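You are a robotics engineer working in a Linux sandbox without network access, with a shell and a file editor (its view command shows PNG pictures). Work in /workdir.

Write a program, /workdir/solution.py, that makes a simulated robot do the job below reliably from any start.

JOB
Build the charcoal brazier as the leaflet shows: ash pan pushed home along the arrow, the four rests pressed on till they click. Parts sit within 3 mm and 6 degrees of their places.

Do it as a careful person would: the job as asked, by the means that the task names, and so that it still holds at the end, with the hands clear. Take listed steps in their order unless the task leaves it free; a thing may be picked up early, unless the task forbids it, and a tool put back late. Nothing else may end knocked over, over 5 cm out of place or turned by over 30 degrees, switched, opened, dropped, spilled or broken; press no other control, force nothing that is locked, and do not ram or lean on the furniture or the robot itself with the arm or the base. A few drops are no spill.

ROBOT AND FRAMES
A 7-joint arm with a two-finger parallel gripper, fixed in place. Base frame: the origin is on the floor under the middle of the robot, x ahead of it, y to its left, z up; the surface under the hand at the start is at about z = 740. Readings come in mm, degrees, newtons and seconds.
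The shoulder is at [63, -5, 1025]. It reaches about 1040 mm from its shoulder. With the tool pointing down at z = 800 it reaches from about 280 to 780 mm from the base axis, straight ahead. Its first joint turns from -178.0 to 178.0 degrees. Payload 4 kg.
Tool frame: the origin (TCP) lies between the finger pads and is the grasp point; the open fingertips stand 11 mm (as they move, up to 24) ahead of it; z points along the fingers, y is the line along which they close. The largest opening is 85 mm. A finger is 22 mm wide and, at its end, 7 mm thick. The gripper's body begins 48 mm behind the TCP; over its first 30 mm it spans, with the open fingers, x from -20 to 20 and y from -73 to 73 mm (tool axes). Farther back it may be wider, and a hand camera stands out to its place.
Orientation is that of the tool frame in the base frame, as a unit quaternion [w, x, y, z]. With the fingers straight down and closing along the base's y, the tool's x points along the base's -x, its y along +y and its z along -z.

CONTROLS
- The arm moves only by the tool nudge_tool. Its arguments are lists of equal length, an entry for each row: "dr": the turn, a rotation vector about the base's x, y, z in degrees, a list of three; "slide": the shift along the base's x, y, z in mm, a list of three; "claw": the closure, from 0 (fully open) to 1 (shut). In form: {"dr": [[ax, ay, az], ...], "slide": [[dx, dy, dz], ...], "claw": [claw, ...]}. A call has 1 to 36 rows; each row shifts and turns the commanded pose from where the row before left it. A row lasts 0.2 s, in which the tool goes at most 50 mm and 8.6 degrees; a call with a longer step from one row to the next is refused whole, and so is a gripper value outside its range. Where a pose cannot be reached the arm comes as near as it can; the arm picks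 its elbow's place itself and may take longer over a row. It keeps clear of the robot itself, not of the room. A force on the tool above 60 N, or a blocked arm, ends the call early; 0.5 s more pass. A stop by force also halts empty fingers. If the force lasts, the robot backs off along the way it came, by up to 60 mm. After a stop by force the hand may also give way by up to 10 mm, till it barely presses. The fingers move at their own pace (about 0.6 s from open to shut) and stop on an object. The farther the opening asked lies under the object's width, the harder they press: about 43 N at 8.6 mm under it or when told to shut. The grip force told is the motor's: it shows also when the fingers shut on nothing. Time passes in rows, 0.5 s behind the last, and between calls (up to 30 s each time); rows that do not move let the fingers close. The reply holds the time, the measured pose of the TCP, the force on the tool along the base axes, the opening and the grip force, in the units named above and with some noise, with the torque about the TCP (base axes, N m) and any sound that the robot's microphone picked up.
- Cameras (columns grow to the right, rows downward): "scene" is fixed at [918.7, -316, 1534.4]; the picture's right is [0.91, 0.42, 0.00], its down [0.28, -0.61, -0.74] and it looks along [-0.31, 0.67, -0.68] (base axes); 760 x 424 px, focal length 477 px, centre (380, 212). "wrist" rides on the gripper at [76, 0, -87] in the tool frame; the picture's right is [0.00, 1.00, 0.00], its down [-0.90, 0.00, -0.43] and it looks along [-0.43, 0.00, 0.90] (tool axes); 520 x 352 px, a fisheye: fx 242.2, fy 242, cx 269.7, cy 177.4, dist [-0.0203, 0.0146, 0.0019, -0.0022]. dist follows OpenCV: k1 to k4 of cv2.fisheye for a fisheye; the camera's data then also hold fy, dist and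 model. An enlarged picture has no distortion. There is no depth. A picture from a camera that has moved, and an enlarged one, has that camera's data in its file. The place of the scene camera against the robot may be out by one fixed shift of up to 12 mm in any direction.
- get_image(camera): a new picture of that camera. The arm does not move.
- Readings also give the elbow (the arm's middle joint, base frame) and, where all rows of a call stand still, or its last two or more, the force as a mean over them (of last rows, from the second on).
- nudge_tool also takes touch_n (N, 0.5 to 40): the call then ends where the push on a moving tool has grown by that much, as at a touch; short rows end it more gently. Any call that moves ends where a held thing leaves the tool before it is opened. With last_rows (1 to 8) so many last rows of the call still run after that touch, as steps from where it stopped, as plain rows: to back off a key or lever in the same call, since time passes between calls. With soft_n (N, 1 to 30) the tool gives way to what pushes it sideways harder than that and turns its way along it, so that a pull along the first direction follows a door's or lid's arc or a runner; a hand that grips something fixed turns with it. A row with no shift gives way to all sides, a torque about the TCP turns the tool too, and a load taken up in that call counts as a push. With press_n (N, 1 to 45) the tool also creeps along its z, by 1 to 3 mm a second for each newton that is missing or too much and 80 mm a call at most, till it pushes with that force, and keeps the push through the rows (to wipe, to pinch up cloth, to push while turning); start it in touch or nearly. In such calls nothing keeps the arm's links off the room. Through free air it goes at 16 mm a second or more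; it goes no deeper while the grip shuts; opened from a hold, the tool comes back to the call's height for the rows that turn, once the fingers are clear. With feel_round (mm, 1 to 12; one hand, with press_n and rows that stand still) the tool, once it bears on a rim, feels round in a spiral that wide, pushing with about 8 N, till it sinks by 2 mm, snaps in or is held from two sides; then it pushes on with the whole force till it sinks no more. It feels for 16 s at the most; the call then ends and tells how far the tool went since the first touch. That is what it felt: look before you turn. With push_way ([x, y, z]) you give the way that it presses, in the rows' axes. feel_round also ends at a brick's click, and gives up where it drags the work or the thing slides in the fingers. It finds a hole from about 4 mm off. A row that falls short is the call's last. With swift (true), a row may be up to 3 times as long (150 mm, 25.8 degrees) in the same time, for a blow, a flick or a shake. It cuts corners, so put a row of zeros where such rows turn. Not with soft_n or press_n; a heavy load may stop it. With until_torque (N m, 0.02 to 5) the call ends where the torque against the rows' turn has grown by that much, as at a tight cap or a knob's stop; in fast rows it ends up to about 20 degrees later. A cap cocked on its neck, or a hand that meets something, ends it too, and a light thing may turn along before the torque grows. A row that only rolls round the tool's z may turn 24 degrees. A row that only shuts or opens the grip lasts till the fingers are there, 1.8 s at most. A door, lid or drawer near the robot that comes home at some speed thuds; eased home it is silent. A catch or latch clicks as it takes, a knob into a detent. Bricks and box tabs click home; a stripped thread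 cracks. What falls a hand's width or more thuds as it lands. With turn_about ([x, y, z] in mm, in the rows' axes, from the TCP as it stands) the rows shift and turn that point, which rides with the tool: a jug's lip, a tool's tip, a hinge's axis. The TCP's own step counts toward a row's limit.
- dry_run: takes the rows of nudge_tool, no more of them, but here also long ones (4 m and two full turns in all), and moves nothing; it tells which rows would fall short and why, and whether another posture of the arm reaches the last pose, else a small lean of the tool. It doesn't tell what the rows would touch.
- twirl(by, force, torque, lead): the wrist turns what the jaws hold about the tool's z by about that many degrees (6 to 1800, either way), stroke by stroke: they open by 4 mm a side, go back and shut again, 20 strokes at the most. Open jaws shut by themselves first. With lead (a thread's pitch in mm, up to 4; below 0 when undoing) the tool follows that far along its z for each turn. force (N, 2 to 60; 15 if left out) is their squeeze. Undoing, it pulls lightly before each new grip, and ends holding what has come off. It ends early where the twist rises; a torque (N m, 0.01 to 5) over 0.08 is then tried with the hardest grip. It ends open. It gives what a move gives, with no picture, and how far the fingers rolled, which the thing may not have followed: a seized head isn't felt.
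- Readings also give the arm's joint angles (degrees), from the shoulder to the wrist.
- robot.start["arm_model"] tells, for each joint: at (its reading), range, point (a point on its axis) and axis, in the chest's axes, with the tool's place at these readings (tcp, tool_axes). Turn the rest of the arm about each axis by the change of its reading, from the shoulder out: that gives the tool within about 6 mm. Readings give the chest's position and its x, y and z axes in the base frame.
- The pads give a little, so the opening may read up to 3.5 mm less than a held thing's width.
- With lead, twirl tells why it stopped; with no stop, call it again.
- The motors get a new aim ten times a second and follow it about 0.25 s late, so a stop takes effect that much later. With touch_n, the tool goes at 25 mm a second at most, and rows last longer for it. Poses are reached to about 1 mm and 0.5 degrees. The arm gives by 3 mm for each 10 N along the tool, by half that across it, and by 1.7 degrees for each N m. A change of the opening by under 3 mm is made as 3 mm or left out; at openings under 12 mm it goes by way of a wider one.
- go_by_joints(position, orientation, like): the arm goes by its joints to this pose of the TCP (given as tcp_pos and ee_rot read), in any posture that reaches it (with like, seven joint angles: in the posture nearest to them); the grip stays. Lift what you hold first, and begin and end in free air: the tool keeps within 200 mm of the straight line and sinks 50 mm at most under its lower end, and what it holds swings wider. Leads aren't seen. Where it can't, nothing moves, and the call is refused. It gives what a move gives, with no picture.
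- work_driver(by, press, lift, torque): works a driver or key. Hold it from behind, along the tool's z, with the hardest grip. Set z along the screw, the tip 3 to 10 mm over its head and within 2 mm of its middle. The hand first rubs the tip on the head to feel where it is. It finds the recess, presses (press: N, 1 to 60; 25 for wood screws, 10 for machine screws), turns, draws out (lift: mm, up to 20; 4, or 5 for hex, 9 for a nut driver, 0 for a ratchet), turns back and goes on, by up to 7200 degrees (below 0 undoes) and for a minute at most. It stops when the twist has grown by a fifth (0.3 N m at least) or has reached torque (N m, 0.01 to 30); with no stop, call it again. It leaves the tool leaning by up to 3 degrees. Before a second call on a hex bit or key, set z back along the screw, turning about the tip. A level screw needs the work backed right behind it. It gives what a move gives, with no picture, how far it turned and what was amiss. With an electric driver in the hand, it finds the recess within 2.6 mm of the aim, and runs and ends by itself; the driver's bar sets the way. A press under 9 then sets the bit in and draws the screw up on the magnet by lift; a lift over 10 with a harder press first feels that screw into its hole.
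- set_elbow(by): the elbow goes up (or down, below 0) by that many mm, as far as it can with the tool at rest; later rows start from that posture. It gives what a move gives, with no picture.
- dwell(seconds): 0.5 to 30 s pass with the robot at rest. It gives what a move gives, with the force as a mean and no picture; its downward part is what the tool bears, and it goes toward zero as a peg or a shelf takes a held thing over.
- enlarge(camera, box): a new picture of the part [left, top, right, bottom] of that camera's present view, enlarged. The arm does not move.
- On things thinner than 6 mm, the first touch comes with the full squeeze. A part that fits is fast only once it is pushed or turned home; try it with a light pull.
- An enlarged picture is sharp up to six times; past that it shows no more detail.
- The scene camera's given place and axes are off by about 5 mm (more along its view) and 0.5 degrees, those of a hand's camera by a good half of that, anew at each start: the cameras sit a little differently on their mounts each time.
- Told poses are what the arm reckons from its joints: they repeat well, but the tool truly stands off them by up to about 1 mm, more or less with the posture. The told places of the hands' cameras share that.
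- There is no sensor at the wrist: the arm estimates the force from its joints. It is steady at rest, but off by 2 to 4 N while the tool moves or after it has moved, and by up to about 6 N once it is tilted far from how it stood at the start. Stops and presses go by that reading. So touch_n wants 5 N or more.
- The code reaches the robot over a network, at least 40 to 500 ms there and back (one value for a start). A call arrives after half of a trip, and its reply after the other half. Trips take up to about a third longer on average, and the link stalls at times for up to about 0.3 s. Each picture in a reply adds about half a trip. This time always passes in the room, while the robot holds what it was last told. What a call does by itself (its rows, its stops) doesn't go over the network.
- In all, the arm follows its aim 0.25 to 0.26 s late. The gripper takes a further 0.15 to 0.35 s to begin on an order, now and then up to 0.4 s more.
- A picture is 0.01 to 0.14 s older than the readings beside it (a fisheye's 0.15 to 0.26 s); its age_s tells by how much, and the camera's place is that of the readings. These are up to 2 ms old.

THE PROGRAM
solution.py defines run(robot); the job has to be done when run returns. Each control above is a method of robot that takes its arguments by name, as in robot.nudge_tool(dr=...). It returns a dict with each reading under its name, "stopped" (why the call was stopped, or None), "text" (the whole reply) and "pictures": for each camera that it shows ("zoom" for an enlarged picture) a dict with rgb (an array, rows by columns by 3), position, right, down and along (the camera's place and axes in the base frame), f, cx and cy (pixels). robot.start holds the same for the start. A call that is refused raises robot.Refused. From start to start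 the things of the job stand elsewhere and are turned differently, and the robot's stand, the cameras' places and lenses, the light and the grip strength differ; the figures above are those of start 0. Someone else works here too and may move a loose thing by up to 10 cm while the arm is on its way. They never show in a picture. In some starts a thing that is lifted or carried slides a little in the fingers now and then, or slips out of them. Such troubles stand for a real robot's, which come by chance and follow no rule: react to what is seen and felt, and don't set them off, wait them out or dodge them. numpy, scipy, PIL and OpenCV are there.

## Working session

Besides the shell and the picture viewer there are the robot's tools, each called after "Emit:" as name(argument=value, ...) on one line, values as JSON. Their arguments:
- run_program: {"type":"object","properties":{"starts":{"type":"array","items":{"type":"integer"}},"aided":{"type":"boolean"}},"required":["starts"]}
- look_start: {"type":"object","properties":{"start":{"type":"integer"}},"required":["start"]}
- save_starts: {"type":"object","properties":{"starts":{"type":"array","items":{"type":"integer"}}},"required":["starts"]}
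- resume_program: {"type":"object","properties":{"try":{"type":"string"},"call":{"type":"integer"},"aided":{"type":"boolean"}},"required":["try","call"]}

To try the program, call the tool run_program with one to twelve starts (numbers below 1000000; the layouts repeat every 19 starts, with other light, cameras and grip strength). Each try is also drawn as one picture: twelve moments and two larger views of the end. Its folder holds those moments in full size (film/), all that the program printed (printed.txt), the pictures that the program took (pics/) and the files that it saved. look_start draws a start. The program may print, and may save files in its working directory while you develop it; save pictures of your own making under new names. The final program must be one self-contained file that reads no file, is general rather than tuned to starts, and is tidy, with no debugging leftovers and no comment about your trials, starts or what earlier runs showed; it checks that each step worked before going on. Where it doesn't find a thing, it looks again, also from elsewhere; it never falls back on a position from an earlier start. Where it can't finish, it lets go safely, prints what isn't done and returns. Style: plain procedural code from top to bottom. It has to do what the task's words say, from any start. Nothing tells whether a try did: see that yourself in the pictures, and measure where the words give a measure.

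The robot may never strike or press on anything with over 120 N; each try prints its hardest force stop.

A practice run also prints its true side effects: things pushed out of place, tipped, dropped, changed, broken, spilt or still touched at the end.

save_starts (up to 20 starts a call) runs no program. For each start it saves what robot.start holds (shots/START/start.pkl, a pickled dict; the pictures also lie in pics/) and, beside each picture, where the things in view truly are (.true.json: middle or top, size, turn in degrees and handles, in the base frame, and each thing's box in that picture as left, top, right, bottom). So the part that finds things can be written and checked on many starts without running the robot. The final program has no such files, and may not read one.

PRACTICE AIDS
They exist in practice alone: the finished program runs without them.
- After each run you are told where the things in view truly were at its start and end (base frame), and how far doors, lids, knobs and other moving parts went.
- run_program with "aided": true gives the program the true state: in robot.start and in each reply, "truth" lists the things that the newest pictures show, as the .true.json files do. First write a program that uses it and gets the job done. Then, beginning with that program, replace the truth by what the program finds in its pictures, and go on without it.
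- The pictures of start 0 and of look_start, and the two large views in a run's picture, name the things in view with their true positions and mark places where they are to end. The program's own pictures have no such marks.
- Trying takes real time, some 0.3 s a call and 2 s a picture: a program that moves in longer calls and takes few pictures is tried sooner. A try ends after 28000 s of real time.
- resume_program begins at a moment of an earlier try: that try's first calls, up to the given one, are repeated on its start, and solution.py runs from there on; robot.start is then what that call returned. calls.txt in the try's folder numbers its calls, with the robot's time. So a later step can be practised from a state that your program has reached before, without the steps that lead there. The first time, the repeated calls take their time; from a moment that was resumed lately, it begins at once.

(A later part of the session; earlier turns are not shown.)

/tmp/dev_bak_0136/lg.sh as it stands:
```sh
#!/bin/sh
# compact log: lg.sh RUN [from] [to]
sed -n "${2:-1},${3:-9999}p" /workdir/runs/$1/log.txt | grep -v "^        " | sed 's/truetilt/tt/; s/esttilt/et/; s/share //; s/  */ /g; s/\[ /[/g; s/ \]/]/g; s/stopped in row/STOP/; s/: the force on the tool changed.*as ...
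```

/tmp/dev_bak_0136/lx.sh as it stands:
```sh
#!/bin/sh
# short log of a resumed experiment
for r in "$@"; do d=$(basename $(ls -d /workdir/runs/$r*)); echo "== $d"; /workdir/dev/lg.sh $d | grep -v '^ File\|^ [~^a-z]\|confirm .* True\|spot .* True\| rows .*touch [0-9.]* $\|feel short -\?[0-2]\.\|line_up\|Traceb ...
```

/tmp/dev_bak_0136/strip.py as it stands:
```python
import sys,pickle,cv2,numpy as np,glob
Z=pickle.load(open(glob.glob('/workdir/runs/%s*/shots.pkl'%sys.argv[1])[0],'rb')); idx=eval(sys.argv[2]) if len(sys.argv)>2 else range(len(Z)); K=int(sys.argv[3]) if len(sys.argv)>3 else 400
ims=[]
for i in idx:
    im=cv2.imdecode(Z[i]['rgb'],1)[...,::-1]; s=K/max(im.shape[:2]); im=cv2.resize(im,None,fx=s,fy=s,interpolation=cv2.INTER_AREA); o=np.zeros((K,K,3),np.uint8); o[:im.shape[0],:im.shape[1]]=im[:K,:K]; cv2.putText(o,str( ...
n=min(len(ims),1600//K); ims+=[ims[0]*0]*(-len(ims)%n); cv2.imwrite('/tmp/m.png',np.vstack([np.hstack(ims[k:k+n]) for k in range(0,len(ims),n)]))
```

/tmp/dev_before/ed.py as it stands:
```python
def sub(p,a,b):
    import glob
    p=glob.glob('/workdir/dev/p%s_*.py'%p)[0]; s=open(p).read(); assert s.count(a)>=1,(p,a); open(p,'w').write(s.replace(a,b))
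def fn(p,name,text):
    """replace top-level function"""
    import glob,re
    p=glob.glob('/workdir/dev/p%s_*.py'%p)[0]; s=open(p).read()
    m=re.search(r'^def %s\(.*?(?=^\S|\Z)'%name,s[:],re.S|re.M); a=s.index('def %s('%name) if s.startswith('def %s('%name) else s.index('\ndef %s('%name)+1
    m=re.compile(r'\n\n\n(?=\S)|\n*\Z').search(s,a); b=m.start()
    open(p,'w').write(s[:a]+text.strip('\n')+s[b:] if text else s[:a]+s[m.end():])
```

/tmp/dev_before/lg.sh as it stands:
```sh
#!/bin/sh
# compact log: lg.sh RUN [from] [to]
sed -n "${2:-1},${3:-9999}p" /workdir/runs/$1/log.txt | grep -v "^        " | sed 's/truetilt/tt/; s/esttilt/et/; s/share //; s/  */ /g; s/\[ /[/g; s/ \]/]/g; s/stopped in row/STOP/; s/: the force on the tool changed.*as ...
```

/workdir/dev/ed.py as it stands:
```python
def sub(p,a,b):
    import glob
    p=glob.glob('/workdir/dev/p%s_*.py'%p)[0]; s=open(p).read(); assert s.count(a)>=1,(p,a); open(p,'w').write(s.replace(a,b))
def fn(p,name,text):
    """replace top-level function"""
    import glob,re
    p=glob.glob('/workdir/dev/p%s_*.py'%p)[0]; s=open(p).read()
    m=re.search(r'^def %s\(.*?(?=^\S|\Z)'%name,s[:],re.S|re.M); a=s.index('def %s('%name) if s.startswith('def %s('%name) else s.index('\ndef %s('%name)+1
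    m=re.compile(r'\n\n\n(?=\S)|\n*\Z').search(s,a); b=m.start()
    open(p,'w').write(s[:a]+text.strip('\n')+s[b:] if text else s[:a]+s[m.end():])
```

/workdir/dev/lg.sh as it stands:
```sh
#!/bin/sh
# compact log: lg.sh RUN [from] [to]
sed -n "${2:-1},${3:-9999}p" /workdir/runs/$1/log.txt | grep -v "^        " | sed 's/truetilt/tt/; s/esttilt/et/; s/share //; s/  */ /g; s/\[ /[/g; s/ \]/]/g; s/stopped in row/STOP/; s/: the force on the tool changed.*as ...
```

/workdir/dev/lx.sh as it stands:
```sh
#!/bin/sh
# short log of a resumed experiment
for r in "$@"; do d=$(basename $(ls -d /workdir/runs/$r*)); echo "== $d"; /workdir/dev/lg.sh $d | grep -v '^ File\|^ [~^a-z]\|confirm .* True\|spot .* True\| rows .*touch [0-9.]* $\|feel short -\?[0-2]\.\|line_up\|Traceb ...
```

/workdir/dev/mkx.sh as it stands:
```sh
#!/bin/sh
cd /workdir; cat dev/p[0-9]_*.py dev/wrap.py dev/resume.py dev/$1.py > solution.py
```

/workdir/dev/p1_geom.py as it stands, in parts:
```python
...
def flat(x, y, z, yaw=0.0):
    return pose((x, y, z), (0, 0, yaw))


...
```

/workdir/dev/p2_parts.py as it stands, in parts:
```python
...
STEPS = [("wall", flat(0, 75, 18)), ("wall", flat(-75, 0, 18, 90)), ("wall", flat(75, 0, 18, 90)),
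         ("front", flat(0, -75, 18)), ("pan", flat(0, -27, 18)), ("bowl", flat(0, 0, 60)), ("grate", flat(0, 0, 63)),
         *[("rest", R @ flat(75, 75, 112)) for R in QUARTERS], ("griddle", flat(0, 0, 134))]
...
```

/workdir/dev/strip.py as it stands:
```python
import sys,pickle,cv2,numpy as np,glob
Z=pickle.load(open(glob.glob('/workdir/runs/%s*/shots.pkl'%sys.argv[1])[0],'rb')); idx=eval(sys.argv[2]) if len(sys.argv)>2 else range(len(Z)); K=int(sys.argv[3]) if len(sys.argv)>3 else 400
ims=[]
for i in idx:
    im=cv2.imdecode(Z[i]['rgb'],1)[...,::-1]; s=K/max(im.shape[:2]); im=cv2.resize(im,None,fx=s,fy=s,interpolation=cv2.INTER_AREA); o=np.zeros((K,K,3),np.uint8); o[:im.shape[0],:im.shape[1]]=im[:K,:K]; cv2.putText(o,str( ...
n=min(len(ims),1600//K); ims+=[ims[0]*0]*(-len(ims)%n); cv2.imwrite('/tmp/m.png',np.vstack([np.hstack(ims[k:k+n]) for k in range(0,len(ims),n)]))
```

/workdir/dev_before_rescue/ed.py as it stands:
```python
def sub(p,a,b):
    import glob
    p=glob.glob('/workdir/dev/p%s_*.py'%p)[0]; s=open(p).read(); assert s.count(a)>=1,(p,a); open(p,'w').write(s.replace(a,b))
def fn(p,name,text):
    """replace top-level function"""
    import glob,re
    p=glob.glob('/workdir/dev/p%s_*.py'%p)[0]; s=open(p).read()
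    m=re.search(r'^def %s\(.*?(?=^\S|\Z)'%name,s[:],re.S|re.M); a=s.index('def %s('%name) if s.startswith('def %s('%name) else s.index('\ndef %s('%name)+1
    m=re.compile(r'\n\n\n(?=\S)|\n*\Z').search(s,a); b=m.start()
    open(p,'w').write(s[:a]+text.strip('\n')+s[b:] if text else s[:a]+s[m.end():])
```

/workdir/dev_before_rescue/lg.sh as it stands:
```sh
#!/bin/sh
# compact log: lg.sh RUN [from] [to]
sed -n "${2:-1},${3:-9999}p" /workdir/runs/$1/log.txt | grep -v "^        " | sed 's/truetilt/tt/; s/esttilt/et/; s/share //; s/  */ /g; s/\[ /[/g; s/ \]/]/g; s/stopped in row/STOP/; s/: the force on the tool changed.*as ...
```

```bash
cd /workdir; dev/lg.sh 045_start80 | awk '$1>=620' | cut -c1-175; grep -n "^40[0-9]\|^ 40[0-9]" runs/045_start80/calls.txt | cut -c1-200; python dev/strip.py 045_start80 "[78,79,80,81]" 400
```

```text
 620 install ======== griddle #394
 624 confirm griddle True pic78 [0.71] err [-0.6 1.1 -0.4] yaw -0.2 tt 0 et 0.0
 633 spot griddle True pic79 [0.76, 0.76] err [0.1 0.9 -0.4] yaw -0.1 tt 0 et 0.0
 635 #405 rows 8 tcp [705.8 68.2 769.3] F [2.6 -0.5 -0.8] gap 23.7 touch 13.0 
 637 feel short -0.4
 638 !! grasp #406 the fingers have not closed on the griddle
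 638 recover #406
 642 install ======== griddle #408
 646 confirm griddle False pic80 [0.14] err [-53.9 -20.1 -0.4] yaw -0.1 tt 0 et 0.0
 646 spot griddle True pic80 [0.67, 0.13] err [-1.1 0.8 -0.4] yaw -1.1 tt 0 et 0.0
 652 spot griddle True pic81 [0.79, 0.79] err [-0.3 0.6 -0.4] yaw -0.7 tt 0 et 0.0
 654 #418 rows 9 tcp [756.8 91.7 770.3] F [2.2 -0.4 -0.2] gap 24.1 touch 13.0 
 656 feel short -0.8
 657 grasp griddle True gap 5.2 lean 12 j1-az 6 j2 64 j7 -56 F 29
 660 gauge pic82 [0.77, 0.75] moved [-0. -0.1 -0.6 0.6 0.2 0.2] err [0.3 1.5 -1.] yaw -0.2 tt 1 et 0.8 TRUEoff [1.4 1. -2.5]
 660 line_up #422
 668 confirm frame True pic83 [0.57] err [-1. 0.9 -2.] yaw 0.5 tt 0 et 0.0
 671 gauge pic84 [0.73, 0.71] moved [0.3 -0.2 -0.7 0.6 0.2 -0.1] err [0.4 0.8 -0.7] yaw -0.3 tt 0 et 0.3 TRUEoff [1. 0.1 -2.2]
 671 #430 rows 6 tcp [495.7 337.2 904.4] F [0.9 -0.5 -1.9] gap 5.2 touch 13.0 
 674 feel short 2.9
 681 confirm frame True pic85 [0.68] err [-0.6 0.3 -2.] yaw 0.4 tt 0 et 0.0
 681 sits True pic85 [0.82] off [0.4 -0.4 0.7 -0.3 0.1 0.2] | err [-0.2 1.2 -0.7] yaw 0.6 tt 0 et 0.3
 681 recover #435
 681 END
400:400 630.0 s nudge_tool
401:401 632.0 s nudge_tool
402:402 633.3 s dwell
403:403 633.5 s enlarge
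404:404 634.6 s nudge_tool
405:405 636.9 s nudge_tool
406:406 638.2 s nudge_tool
407:407 640.1 s nudge_tool
408:408 642.4 s nudge_tool
409:409 644.3 s nudge_tool
```

View /tmp/m.png

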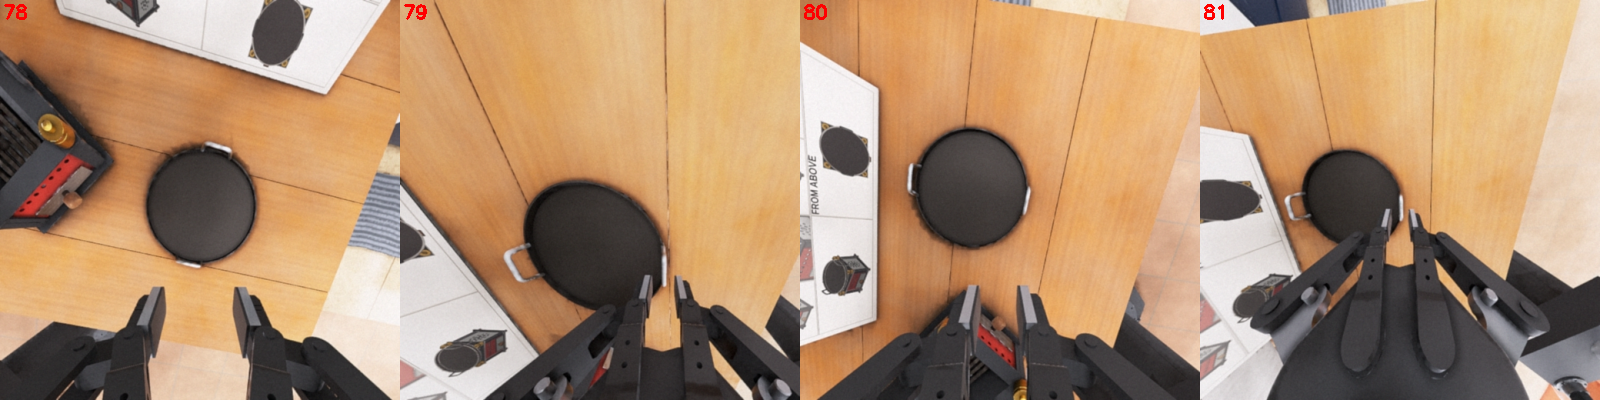

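```bash
cd /workdir; python - <<'EOF'
exec(open('/workdir/dev/ed.py').read())
sub(2,'("grate", flat(0, 0, 63))','("grate", flat(0, 0, 64))')
EOF
dev/mkx.sh exp8; cat dev/drops.py | head -30; python dev/drops.py 2>/dev/null | head -50
```

```text
exec(open('/workdir/dev/lib.py').read())
import os
def cases(pattern='029_*'):
    for d in sorted(glob.glob('/workdir/runs/'+pattern)):
        if not os.path.exists(d+'/drops.pkl'): continue
        run=os.path.basename(d); Z=shots(run)
        for kind,T,first in pickle.load(open(d+'/drops.pkl','rb')):
            before=[a for z in Z[:first] for a in z['truth'] if a['name'].endswith(kind)]
            ts=[a for z in Z[first:first+3] for a in z['truth'] if a['name'].endswith(kind)]
            last=[a for z in Z[max(0,first-12):first] for a in z['truth'] if a['name'].endswith(kind)]
            known=[t for t in Z[first]['things'] if t[0]==kind]
            new=[a for a in ts if not any(np.linalg.norm(put(t[2],(SHAPES[kind].low+SHAPES[kind].high)/2)-a['centre'])<6 for t in known)]
            fresh=[a for a in new if not any(np.linalg.norm(np.subtract(a['centre'],b['centre']))<3 for b in before)]
            a=min(fresh or new,key=lambda a:np.linalg.norm((a['centre']-T[:3,3])[:2])) if new else None
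            yield run,kind,T,Z[first:first+3],a
if __name__=='__main__' and sys.argv[0].endswith('drops.py'):
    ims=[]
    for i,(run,kind,T,Z,a) in enumerate(cases()):
        v=state(Z[0])
        if a: print(i,run[-2:],kind,'off %.0f'%np.linalg.norm((a['centre']-T[:3,3])[:2]),'z',a['centre'][2]-740,'tilt',a.get('tilt'),'| fall %.0f'%(T[2,3]-740),end=' ;  ')
        else: print(i,run[-2:],kind,'unseen',end=' ;  ')
        if i%2: print()
        if a and kind in('wall','front'):
            im,_=crop(v.rgb,v,a['centre'],130,200); cv2.putText(im,str(i),(3,16),0,.6,(0,0,255),2); ims.append(im[...,::-1])
    ims+=[ims[0]*0]*(-len(ims)%7); cv2.imwrite('/tmp/m.png',np.vstack([np.hstack(ims[k:k+7]) for k in range(0,len(ims),7)]))
0 57 wall off 109 z 10.0 tilt 90 | fall 147 ;  1 57 grate off 1 z 80.0 tilt 0 | fall 136 ;  
2 57 rest off 48 z 13.0 tilt 90 | fall 149 ;  3 57 rest off 35 z 13.0 tilt 90 | fall 150 ;  
4 57 rest off 2 z 15.0 tilt 0 | fall 135 ;  5 57 griddle off 8 z 20.0 tilt 0 | fall 161 ;  
6 58 wall off 2 z 63.0 tilt 0 | fall 147 ;  7 58 wall off 64 z 22.0 tilt 62 | fall 146 ;  
8 58 wall off 1 z 63.0 tilt 0 | fall 146 ;  9 58 front off 42 z 63.0 tilt 4 | fall 146 ;  
10 58 pan off 65 z 33.0 tilt 13 | fall 146 ;  11 59 grate off 6 z 16.0 tilt 0 | fall 150 ;  
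12 59 rest off 4 z 15.0 tilt 0 | fall 160 ;  13 59 rest off 62 z 15.0 tilt 0 | fall 159 ;  
14 59 rest off 0 z 15.0 tilt 0 | fall 135 ;  15 60 wall off 20 z 1.0 tilt 90 | fall 146 ;  
16 60 grate off 4 z 16.0 tilt 0 | fall 151 ;  17 60 rest off 185 z 31.0 tilt 90 | fall 150 ;  
18 60 rest off 15 z 127.0 tilt 0 | fall 142 ;  19 60 rest off 404 z -727.0 tilt 90 | fall 160 ;  
20 60 griddle off 1 z 20.0 tilt 0 | fall 153 ;  21 62 wall off 52 z 12.0 tilt 79 | fall 146 ;  
22 62 wall off 1 z 53.0 tilt 3 | fall 138 ;  23 62 front off 19 z 63.0 tilt 4 | fall 146 ;  
24 62 pan off 1 z 17.0 tilt 0 | fall 147 ;  25 62 bowl off 59 z 35.0 tilt 0 | fall 148 ;  
26 63 wall off 53 z 29.0 tilt 94 | fall 145 ;  27 63 wall off 45 z 18.0 tilt 74 | fall 146 ;  
28 63 wall off 60 z 4.0 tilt 89 | fall 147 ;  29 63 front off 18 z 53.0 tilt 5 | fall 146 ;  
30 63 pan off 2 z 17.0 tilt 0 | fall 147 ;  31 64 wall off 62 z 69.0 tilt 26 | fall 147 ;  
32 64 wall off 7 z 53.0 tilt 5 | fall 148 ;  33 64 pan off 19 z 44.0 tilt 7 | fall 144 ;  
34 64 bowl off 51 z 99.0 tilt 37 | fall 145 ;  35 65 wall off 58 z 18.0 tilt 90 | fall 146 ;  
36 65 grate off 5 z 34.0 tilt 0 | fall 146 ;  37 65 rest off 3 z 15.0 tilt 0 | fall 146 ;  
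38 65 rest off 93 z 66.0 tilt 0 | fall 145 ;  39 65 griddle off 103 z 20.0 tilt 0 | fall 162 ;  
40 66 wall off 1 z 63.0 tilt 0 | fall 146 ;  41 66 wall off 0 z 63.0 tilt 0 | fall 136 ;  
42 66 front off 18 z 29.0 tilt 90 | fall 146 ;  43 66 pan off 33 z 53.0 tilt 22 | fall 145 ;  
44 66 bowl off 76 z 55.0 tilt 46 | fall 146 ;  45 68 wall off 5 z 53.0 tilt 5 | fall 138 ;  
46 68 wall off 52 z 64.0 tilt 26 | fall 146 ;  47 68 front off 51 z 12.0 tilt 103 | fall 145 ;  
48 68 pan off 49 z 17.0 tilt 0 | fall 147 ;  
```

Emit:
resume_program(try="022_start46", call=88, aided=true)

```text
start 46: the program ran to its end; ended at 222 s after 23 calls; force stops 0; side effects: brazier right is still touched; picture: runs/046_start46/film.png
truly, at the start (base frame, mm): brazier frame middle [514.0, 303.0, 803.0], turned -40.0 degrees; brazier front middle [200.0, 313.0, 793.0], turned -45.0 degrees; brazier wall middle [228.0, 342.0, 793.0], turned -45.0 degrees; brazier wall middle [259.0, 373.0, 793.0], turned -45.0 degrees; brazier wall middle [287.0, 401.0, 793.0], turned -45.0 degrees; ash pan middle [545.0, 66.0, 757.0], turned -42.0 degrees; fire bowl middle [378.0, 576.0, 775.0], turned 38.0 degrees; fire grate middle [606.0, -47.0, 756.0], turned -61.0 degrees; round griddle middle [801.0, 14.0, 760.0], turned 145.0 degrees; griddle rest middle [450.0, 463.0, 755.0], turned -36.0 degrees; griddle rest middle [418.0, 176.0, 755.0], turned -67.0 degrees; griddle rest middle [113.0, 537.0, 755.0], turned 126.0 degrees; griddle rest middle [647.0, -150.0, 755.0], turned 141.0 degrees
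truly, at the end (base frame, mm): brazier frame middle [514.0, 303.0, 803.0], turned -40.0 degrees; brazier front middle [200.0, 313.0, 793.0], turned -45.0 degrees; brazier wall middle [562.0, 361.0, 803.0], turned -40.0 degrees; brazier wall middle [457.0, 352.0, 803.0], turned -131.0 degrees; brazier wall middle [338.0, 390.0, 979.0], turned -10.0 degrees; ash pan middle [545.0, 66.0, 757.0], turned -42.0 degrees; fire bowl middle [378.0, 576.0, 775.0], turned 38.0 degrees; fire grate middle [606.0, -47.0, 756.0], turned -61.0 degrees; round griddle middle [801.0, 14.0, 760.0], turned 145.0 degrees; griddle rest middle [450.0, 463.0, 755.0], turned -36.0 degrees; griddle rest middle [418.0, 176.0, 755.0], turned -67.0 degrees; griddle rest middle [113.0, 537.0, 755.0], turned 126.0 degrees; griddle rest middle [647.0, -150.0, 755.0], turned 141.0 degrees
022_start46 wall [286.3 398.4 885.9]
Trying again: the wall lies where the fingers can't get hold of it
Trying again: the wall lies where the fingers can't get hold of it
Trying again: the wall lies where the fingers can't get hold of it
Trying again: the wall lies where the fingers can't get hold of it
Trying again: the wall lies where the fingers can't get hold of it
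Trying again: the wall lies where the fingers can't get hold of it
Trying again: the wall lies where the fingers can't get hold of it
Trying again: the wall lies where the fingers can't get hold of it
Trying again: the wall lies where the fingers can't get hold of it
Trying again: the wall lies where the fingers can't get hold of it
FAILED the wall lies where the fingers can't get hold of it
```

```bash
cd /workdir; dev/lg.sh 022_start46 | awk '$1>=140 && $1<=175' | cut -c1-175; sed -n 84,92p runs/022_start46/calls.txt; dev/lx.sh 046 043; ls runs/046_start46/film
```

```text
 143 confirm frame True pic17 [0.91] err [-0. 0.3 -2.] yaw -0.1 tt 0 et 0.0
 143 sits True pic17 [1.0] off [0.2 -0.1 0.8 -0. 0.1 -0.3] | err [-0.2 -0.3 0.8] yaw 0.6 tt 0 et 0.1
 143 install ======== wall #76
 150 confirm wall True pic18 [0.95] err [-1.2 -1.7 0.] yaw 0.2 tt 2 et 0.0
 152 #83 rows 9 tcp [285.9 398.9 832.] F [-0.8 0.1 -1.2] gap 22.1 touch 13.0 
 154 feel short 0.5
 156 grasp wall True gap 2.0 lean 0 j1-az 0 j2 35 j7 75 F 25
 158 gauge pic19 [0.98, 0.97] moved [0. 0.1 0.3 0.1 0.4 -0.1] err [-0.9 -0.5 -0.2] yaw 0.4 tt 0 et 0.0 TRUEoff [-0. 1. 0.1]
 158 line_up #87
 158 #88 rows 6 tcp [285.9 398.7 970.] F [-1.3 -0.5 0.1] gap 0.0 touch None STOP 6: the held thing left the tool; the commande thud
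 161 !! move #88 the wall has left the fingers
 161 recover #88
 163 install ======== wall #89
 172 confirm wall True pic20 [0.99] err [33.5 32.4 24.] yaw 1.1 tt 90 et 0.0
 173 #96 rows 9 tcp [285.7 400.1 832.9] F [0. -0.8 -0.1] gap 22.1 touch 13.0 
84 155.8 s nudge_tool
85 157.2 s nudge_tool
86 158.4 s dwell
87 158.7 s enlarge
88 161.2 s nudge_tool
89 162.6 s nudge_tool
90 163.6 s nudge_tool
91 169.4 s nudge_tool
92 170.6 s nudge_tool
== 046_start46
 162 install ======== wall #2
 162 find_fallen #2 pic0
 200 settle wall astray pic5 0.87 at [286.2 398.2 757.5] err [-108.8 26.2 -123.5] yaw -38.9 tt 37 et 68.4
 221 !! plan_rerack #23 the wall lies where the fingers can't get hold of it
 221 install ======== wall #23
 221 !! plan_rerack #23 the wall lies where the fingers can't get hold of it
 221 install ======== wall #23
 221 !! plan_rerack #23 the wall lies where the fingers can't get hold of it
 221 install ======== wall #23
 221 !! plan_rerack #23 the wall lies where the fingers can't get hold of it
 221 install ======== wall #23
 221 !! plan_rerack #23 the wall lies where the fingers can't get hold of it
 221 install ======== wall #23
 221 !! plan_rerack #23 the wall lies where the fingers can't get hold of it
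 221 install ======== wall #23
 221 !! plan_rerack #23 the wall lies where the fingers can't get hold of it
 221 install ======== wall #23
 221 !! plan_rerack #23 the wall lies where the fingers can't get hold of it
 221 install ======== wall #23
 221 !! plan_rerack #23 the wall lies where the fingers can't get hold of it
 221 install ======== wall #23
 221 !! plan_rerack #23 the wall lies where the fingers can't get hold of it
 221 END
== 043_start46
 163 install ======== wall #2
 163 find_fallen #2 pic0
 195 settle wall astray pic5 0.95 at [251.7 366.6 770.] err [-0.3 -0.4 1.] yaw 0.5 tt 90 et 89.7
 211 !! plan_rerack #23 the wall lies where the fingers can't get hold of it
 211 install ======== wall #23
 211 !! plan_rerack #23 the wall lies where the fingers can't get hold of it
 211 install ======== wall #23
 211 !! plan_rerack #23 the wall lies where the fingers can't get hold of it
 211 install ======== wall #23
 211 !! plan_rerack #23 the wall lies where the fingers can't get hold of it
 211 install ======== wall #23
 211 !! plan_rerack #23 the wall lies where the fingers can't get hold of it
 211 install ======== wall #23
 211 !! plan_rerack #23 the wall lies where the fingers can't get hold of it
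 211 install ======== wall #23
 211 !! plan_rerack #23 the wall lies where the fingers can't get hold of it
 211 install ======== wall #23
 211 !! plan_rerack #23 the wall lies where the fingers can't get hold of it
 211 install ======== wall #23
 211 !! plan_rerack #23 the wall lies where the fingers can't get hold of it
 211 install ======== wall #23
 211 !! plan_rerack #23 the wall lies where the fingers can't get hold of it
 211 END
00_159s.png
01_159s.png
02_169s.png
03_169s.png
04_190s.png
05_190s.png
06_201s.png
07_201s.png
08_220s.png
09_220s.png
10_222s.png
11_222s.png
```

View /workdir/runs/046_start46/film.png

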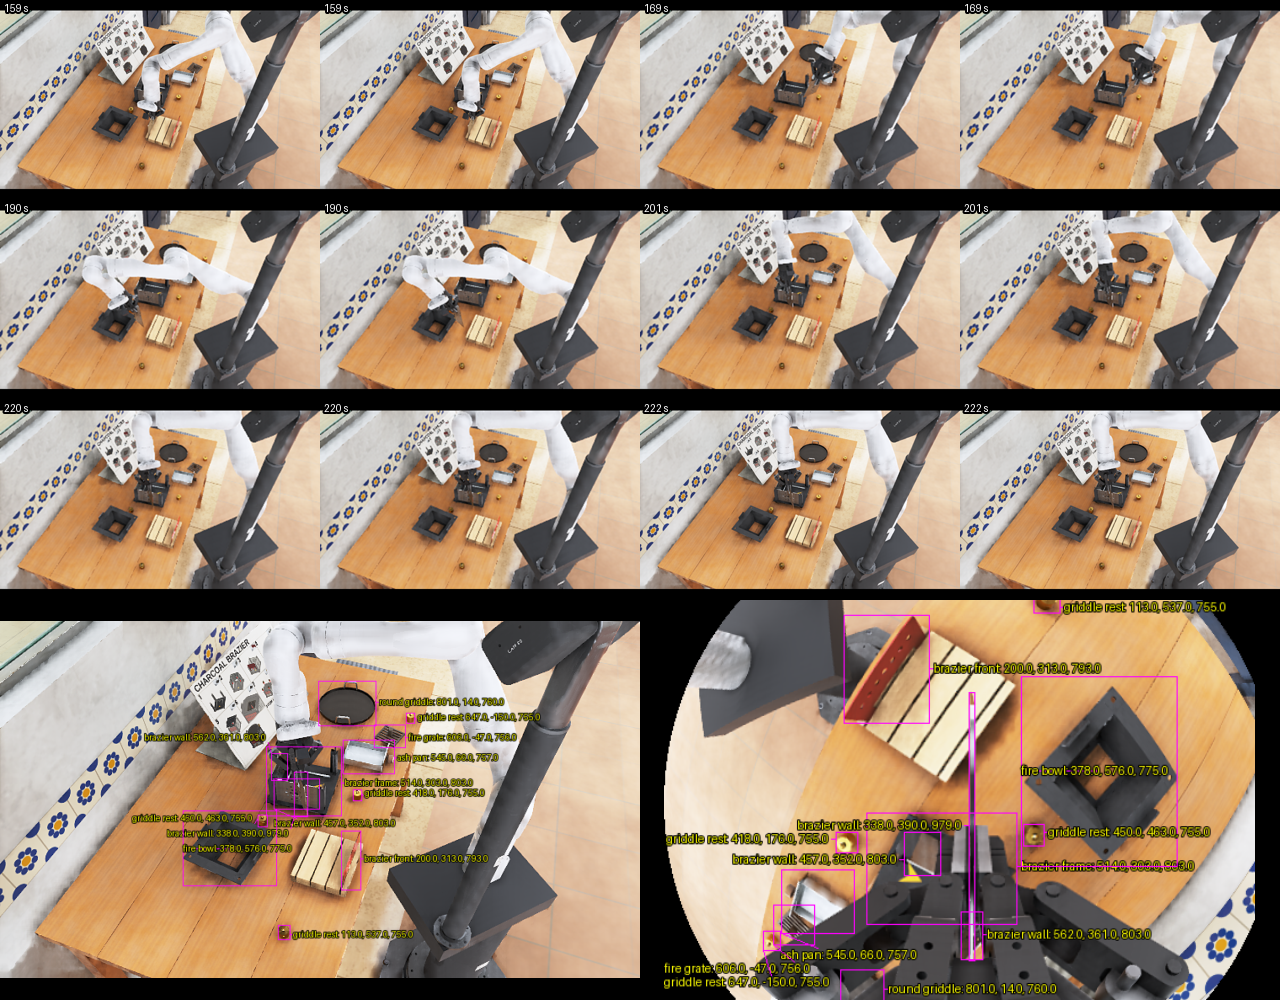

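Emit:
resume_program(try="029_start57", call=197, aided=true)

```text
start 57: the program ran to its end; ended at 375 s after 23 calls; force stops 0; side effects: none; picture: runs/047_start57/film.png
truly, at the start (base frame, mm): brazier frame middle [604.0, 405.0, 803.0], turned -129.0 degrees; brazier front middle [236.0, 419.0, 793.0], turned -45.0 degrees; brazier wall middle [264.0, 448.0, 793.0], turned -45.0 degrees; brazier wall middle [295.0, 479.0, 793.0], turned -45.0 degrees; brazier wall middle [323.0, 507.0, 793.0], turned -45.0 degrees; ash pan middle [436.0, 265.0, 757.0], turned -163.0 degrees; fire bowl middle [486.0, 707.0, 775.0], turned 108.0 degrees; fire grate middle [675.0, 38.0, 756.0], turned 53.0 degrees; round griddle middle [761.0, 220.0, 760.0], turned -64.0 degrees; griddle rest middle [279.0, 682.0, 755.0], turned 168.0 degrees; griddle rest middle [228.0, 644.0, 755.0], turned -14.0 degrees; griddle rest middle [434.0, 497.0, 755.0], turned -117.0 degrees; griddle rest middle [558.0, 94.0, 755.0], turned 9.0 degrees
truly, at the end (base frame, mm): brazier frame middle [619.0, 356.0, 803.0], turned -99.0 degrees; brazier front middle [236.0, 419.0, 793.0], turned -45.0 degrees; brazier wall middle [473.0, 434.0, 750.0], turned 172.0 degrees; brazier wall middle [324.0, 508.0, 793.0], turned -45.0 degrees; ash pan middle [436.0, 265.0, 757.0], turned -163.0 degrees; fire bowl middle [620.0, 356.0, 836.0], turned 81.0 degrees; fire grate middle [620.0, 356.0, 820.0], turned 81.0 degrees; round griddle middle [829.0, 153.0, 760.0], turned -65.0 degrees; griddle rest middle [279.0, 682.0, 755.0], turned 168.0 degrees; griddle rest middle [228.0, 644.0, 755.0], turned -14.0 degrees; griddle rest middle [434.0, 497.0, 755.0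], turned -118.0 degrees; griddle rest middle [730.0, 264.0, 753.0], turned 73.0 degrees
029_start57 rest 44 0.2449489742782807
Trying again: there is no better place for the toppled rest
Trying again: there is no better place for the toppled rest
Trying again: there is no better place for the toppled rest
Trying again: there is no better place for the toppled rest
Trying again: there is no better place for the toppled rest
Trying again: there is no better place for the toppled rest
Trying again: there is no better place for the toppled rest
Trying again: there is no better place for the toppled rest
Trying again: there is no better place for the toppled rest
Trying again: there is no better place for the toppled rest
FAILED there is no better place for the toppled rest
```

Emit:
resume_program(try="029_start60", call=209, aided=true)

```text
start 60: the program ran to its end; ended at 1023 s after 309 calls; force stops 0; side effects: none; picture: runs/048_start60/film.png
truly, at the start (base frame, mm): brazier frame middle [542.0, 452.0, 803.0], turned -62.0 degrees; brazier front middle [200.0, 455.0, 793.0], turned -45.0 degrees; brazier wall middle [228.0, 483.0, 793.0], turned -45.0 degrees; brazier wall middle [259.0, 514.0, 793.0], turned -45.0 degrees; brazier wall middle [287.0, 542.0, 793.0], turned -45.0 degrees; ash pan middle [372.0, 308.0, 757.0], turned -104.0 degrees; fire bowl middle [470.0, 704.0, 775.0], turned 47.0 degrees; fire grate middle [575.0, 121.0, 756.0], turned 54.0 degrees; round griddle middle [744.0, 255.0, 760.0], turned -151.0 degrees; griddle rest middle [357.0, 564.0, 755.0], turned 38.0 degrees; griddle rest middle [86.0, 639.0, 755.0], turned 154.0 degrees; griddle rest middle [309.0, 424.0, 755.0], turned 78.0 degrees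; griddle rest middle [788.0, 75.0, 755.0], turned -135.0 degrees
truly, at the end (base frame, mm): brazier frame middle [575.0, 424.0, 803.0], turned -99.0 degrees; brazier front middle [200.0, 455.0, 793.0], turned -45.0 degrees; brazier wall middle [439.0, 517.0, 741.0], turned -105.0 degrees; brazier wall middle [287.0, 542.0, 793.0], turned -45.0 degrees; ash pan middle [372.0, 308.0, 757.0], turned -104.0 degrees; fire bowl middle [575.0, 425.0, 836.0], turned -99.0 degrees; fire grate middle [571.0, 124.0, 756.0], turned 55.0 degrees; round griddle middle [808.0, 219.0, 760.0], turned -151.0 degrees; griddle rest middle [357.0, 564.0, 755.0], turned 38.0 degrees; griddle rest middle [309.0, 424.0, 755.0], turned 78.0 degrees; griddle rest middle [788.0, 75.0, 755.0], turned -135.0 degrees
029_start60 rest 43 0.33166247903549545
FAILED it did not work out
```

```bash
cd /workdir; N=8 dev/lx.sh 047; N=30 dev/lx.sh 048; python dev/strip.py 047 "[0,3,4,6]" 400; cp /tmp/m.png /tmp/m1.png; python dev/strip.py 048 "[0,1,3,4,6,7,8,9]" 400
```

```text
== 047_start57
 336 install ======== rest #2
 336 find_fallen #2 pic0
 364 seek #20
 375 !! plan_elsewhere #23 there is no better place for the toppled rest
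 375 install ======== rest #23
 375 !! plan_elsewhere #23 there is no better place for the toppled rest
 375 install ======== rest #23
 375 !! plan_elsewhere #23 there is no better place for the toppled rest
== 048_start60
 352 install ======== rest #2
 352 find_fallen #2 pic0
 382 seek #20
 393 shift #23 toppled rest carry 17mm 144deg blockers []
 412 spot toppled rest False pic7 0.17 err [-226.3 83.6 -2.] yaw 6.3 tt 0 et 0.0
 412 seek #29
 420 spot toppled rest False pic8 0.63 err [-226.3 83.6 -2.] yaw 6.3 tt 0 et 0.0
 430 grasp toppled rest False gap 38.0 lean 36 j1-az -12 j2 38 j7 102 F 0
 430 install ======== rest #36
 430 shift #36 toppled rest carry 0mm 45deg blockers []
 442 spot toppled rest False pic10 [0.09, 0.06, 0.26] err [-219.3 79.5 -2.] yaw -171.5 tt 0 et 0.0
 442 seek #41
 448 grasp toppled rest False gap 44.0 lean 0 j1-az -6 j2 18 j7 40 F 0
 448 install ======== rest #45
 448 shift #45 toppled rest carry 17mm 141deg blockers []
 463 spot toppled rest False pic12 [0.03, 0.05, 0.21] err [-212.6 25.6 -2.] yaw 10.9 tt 0 et 0.0
 463 seek #50
 471 grasp toppled rest False gap 38.0 lean 36 j1-az 10 j2 26 j7 -72 F 0
 471 install ======== rest #54
 471 shift #54 toppled rest carry 17mm 142deg blockers []
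 483 spot toppled rest False pic14 [0.07, 0.03, 0.21] err [-212.5 23.3 -2.] yaw 10.0 tt 0 et 0.0
 483 seek #59
 491 grasp toppled rest False gap 38.0 lean 36 j1-az 10 j2 25 j7 -73 F 0
 491 install ======== rest #63
 491 shift #63 toppled rest carry 17mm 143deg blockers []
 502 spot toppled rest False pic16 0.24 err [-213.8 24. -2.] yaw 9.0 tt 0 et 0.0
 502 seek #68
 511 grasp toppled rest False gap 38.0 lean 36 j1-az 10 j2 25 j7 -73 F 0
 511 install ======== rest #72
 511 shift #72 toppled rest carry 17mm 90deg blockers []
```

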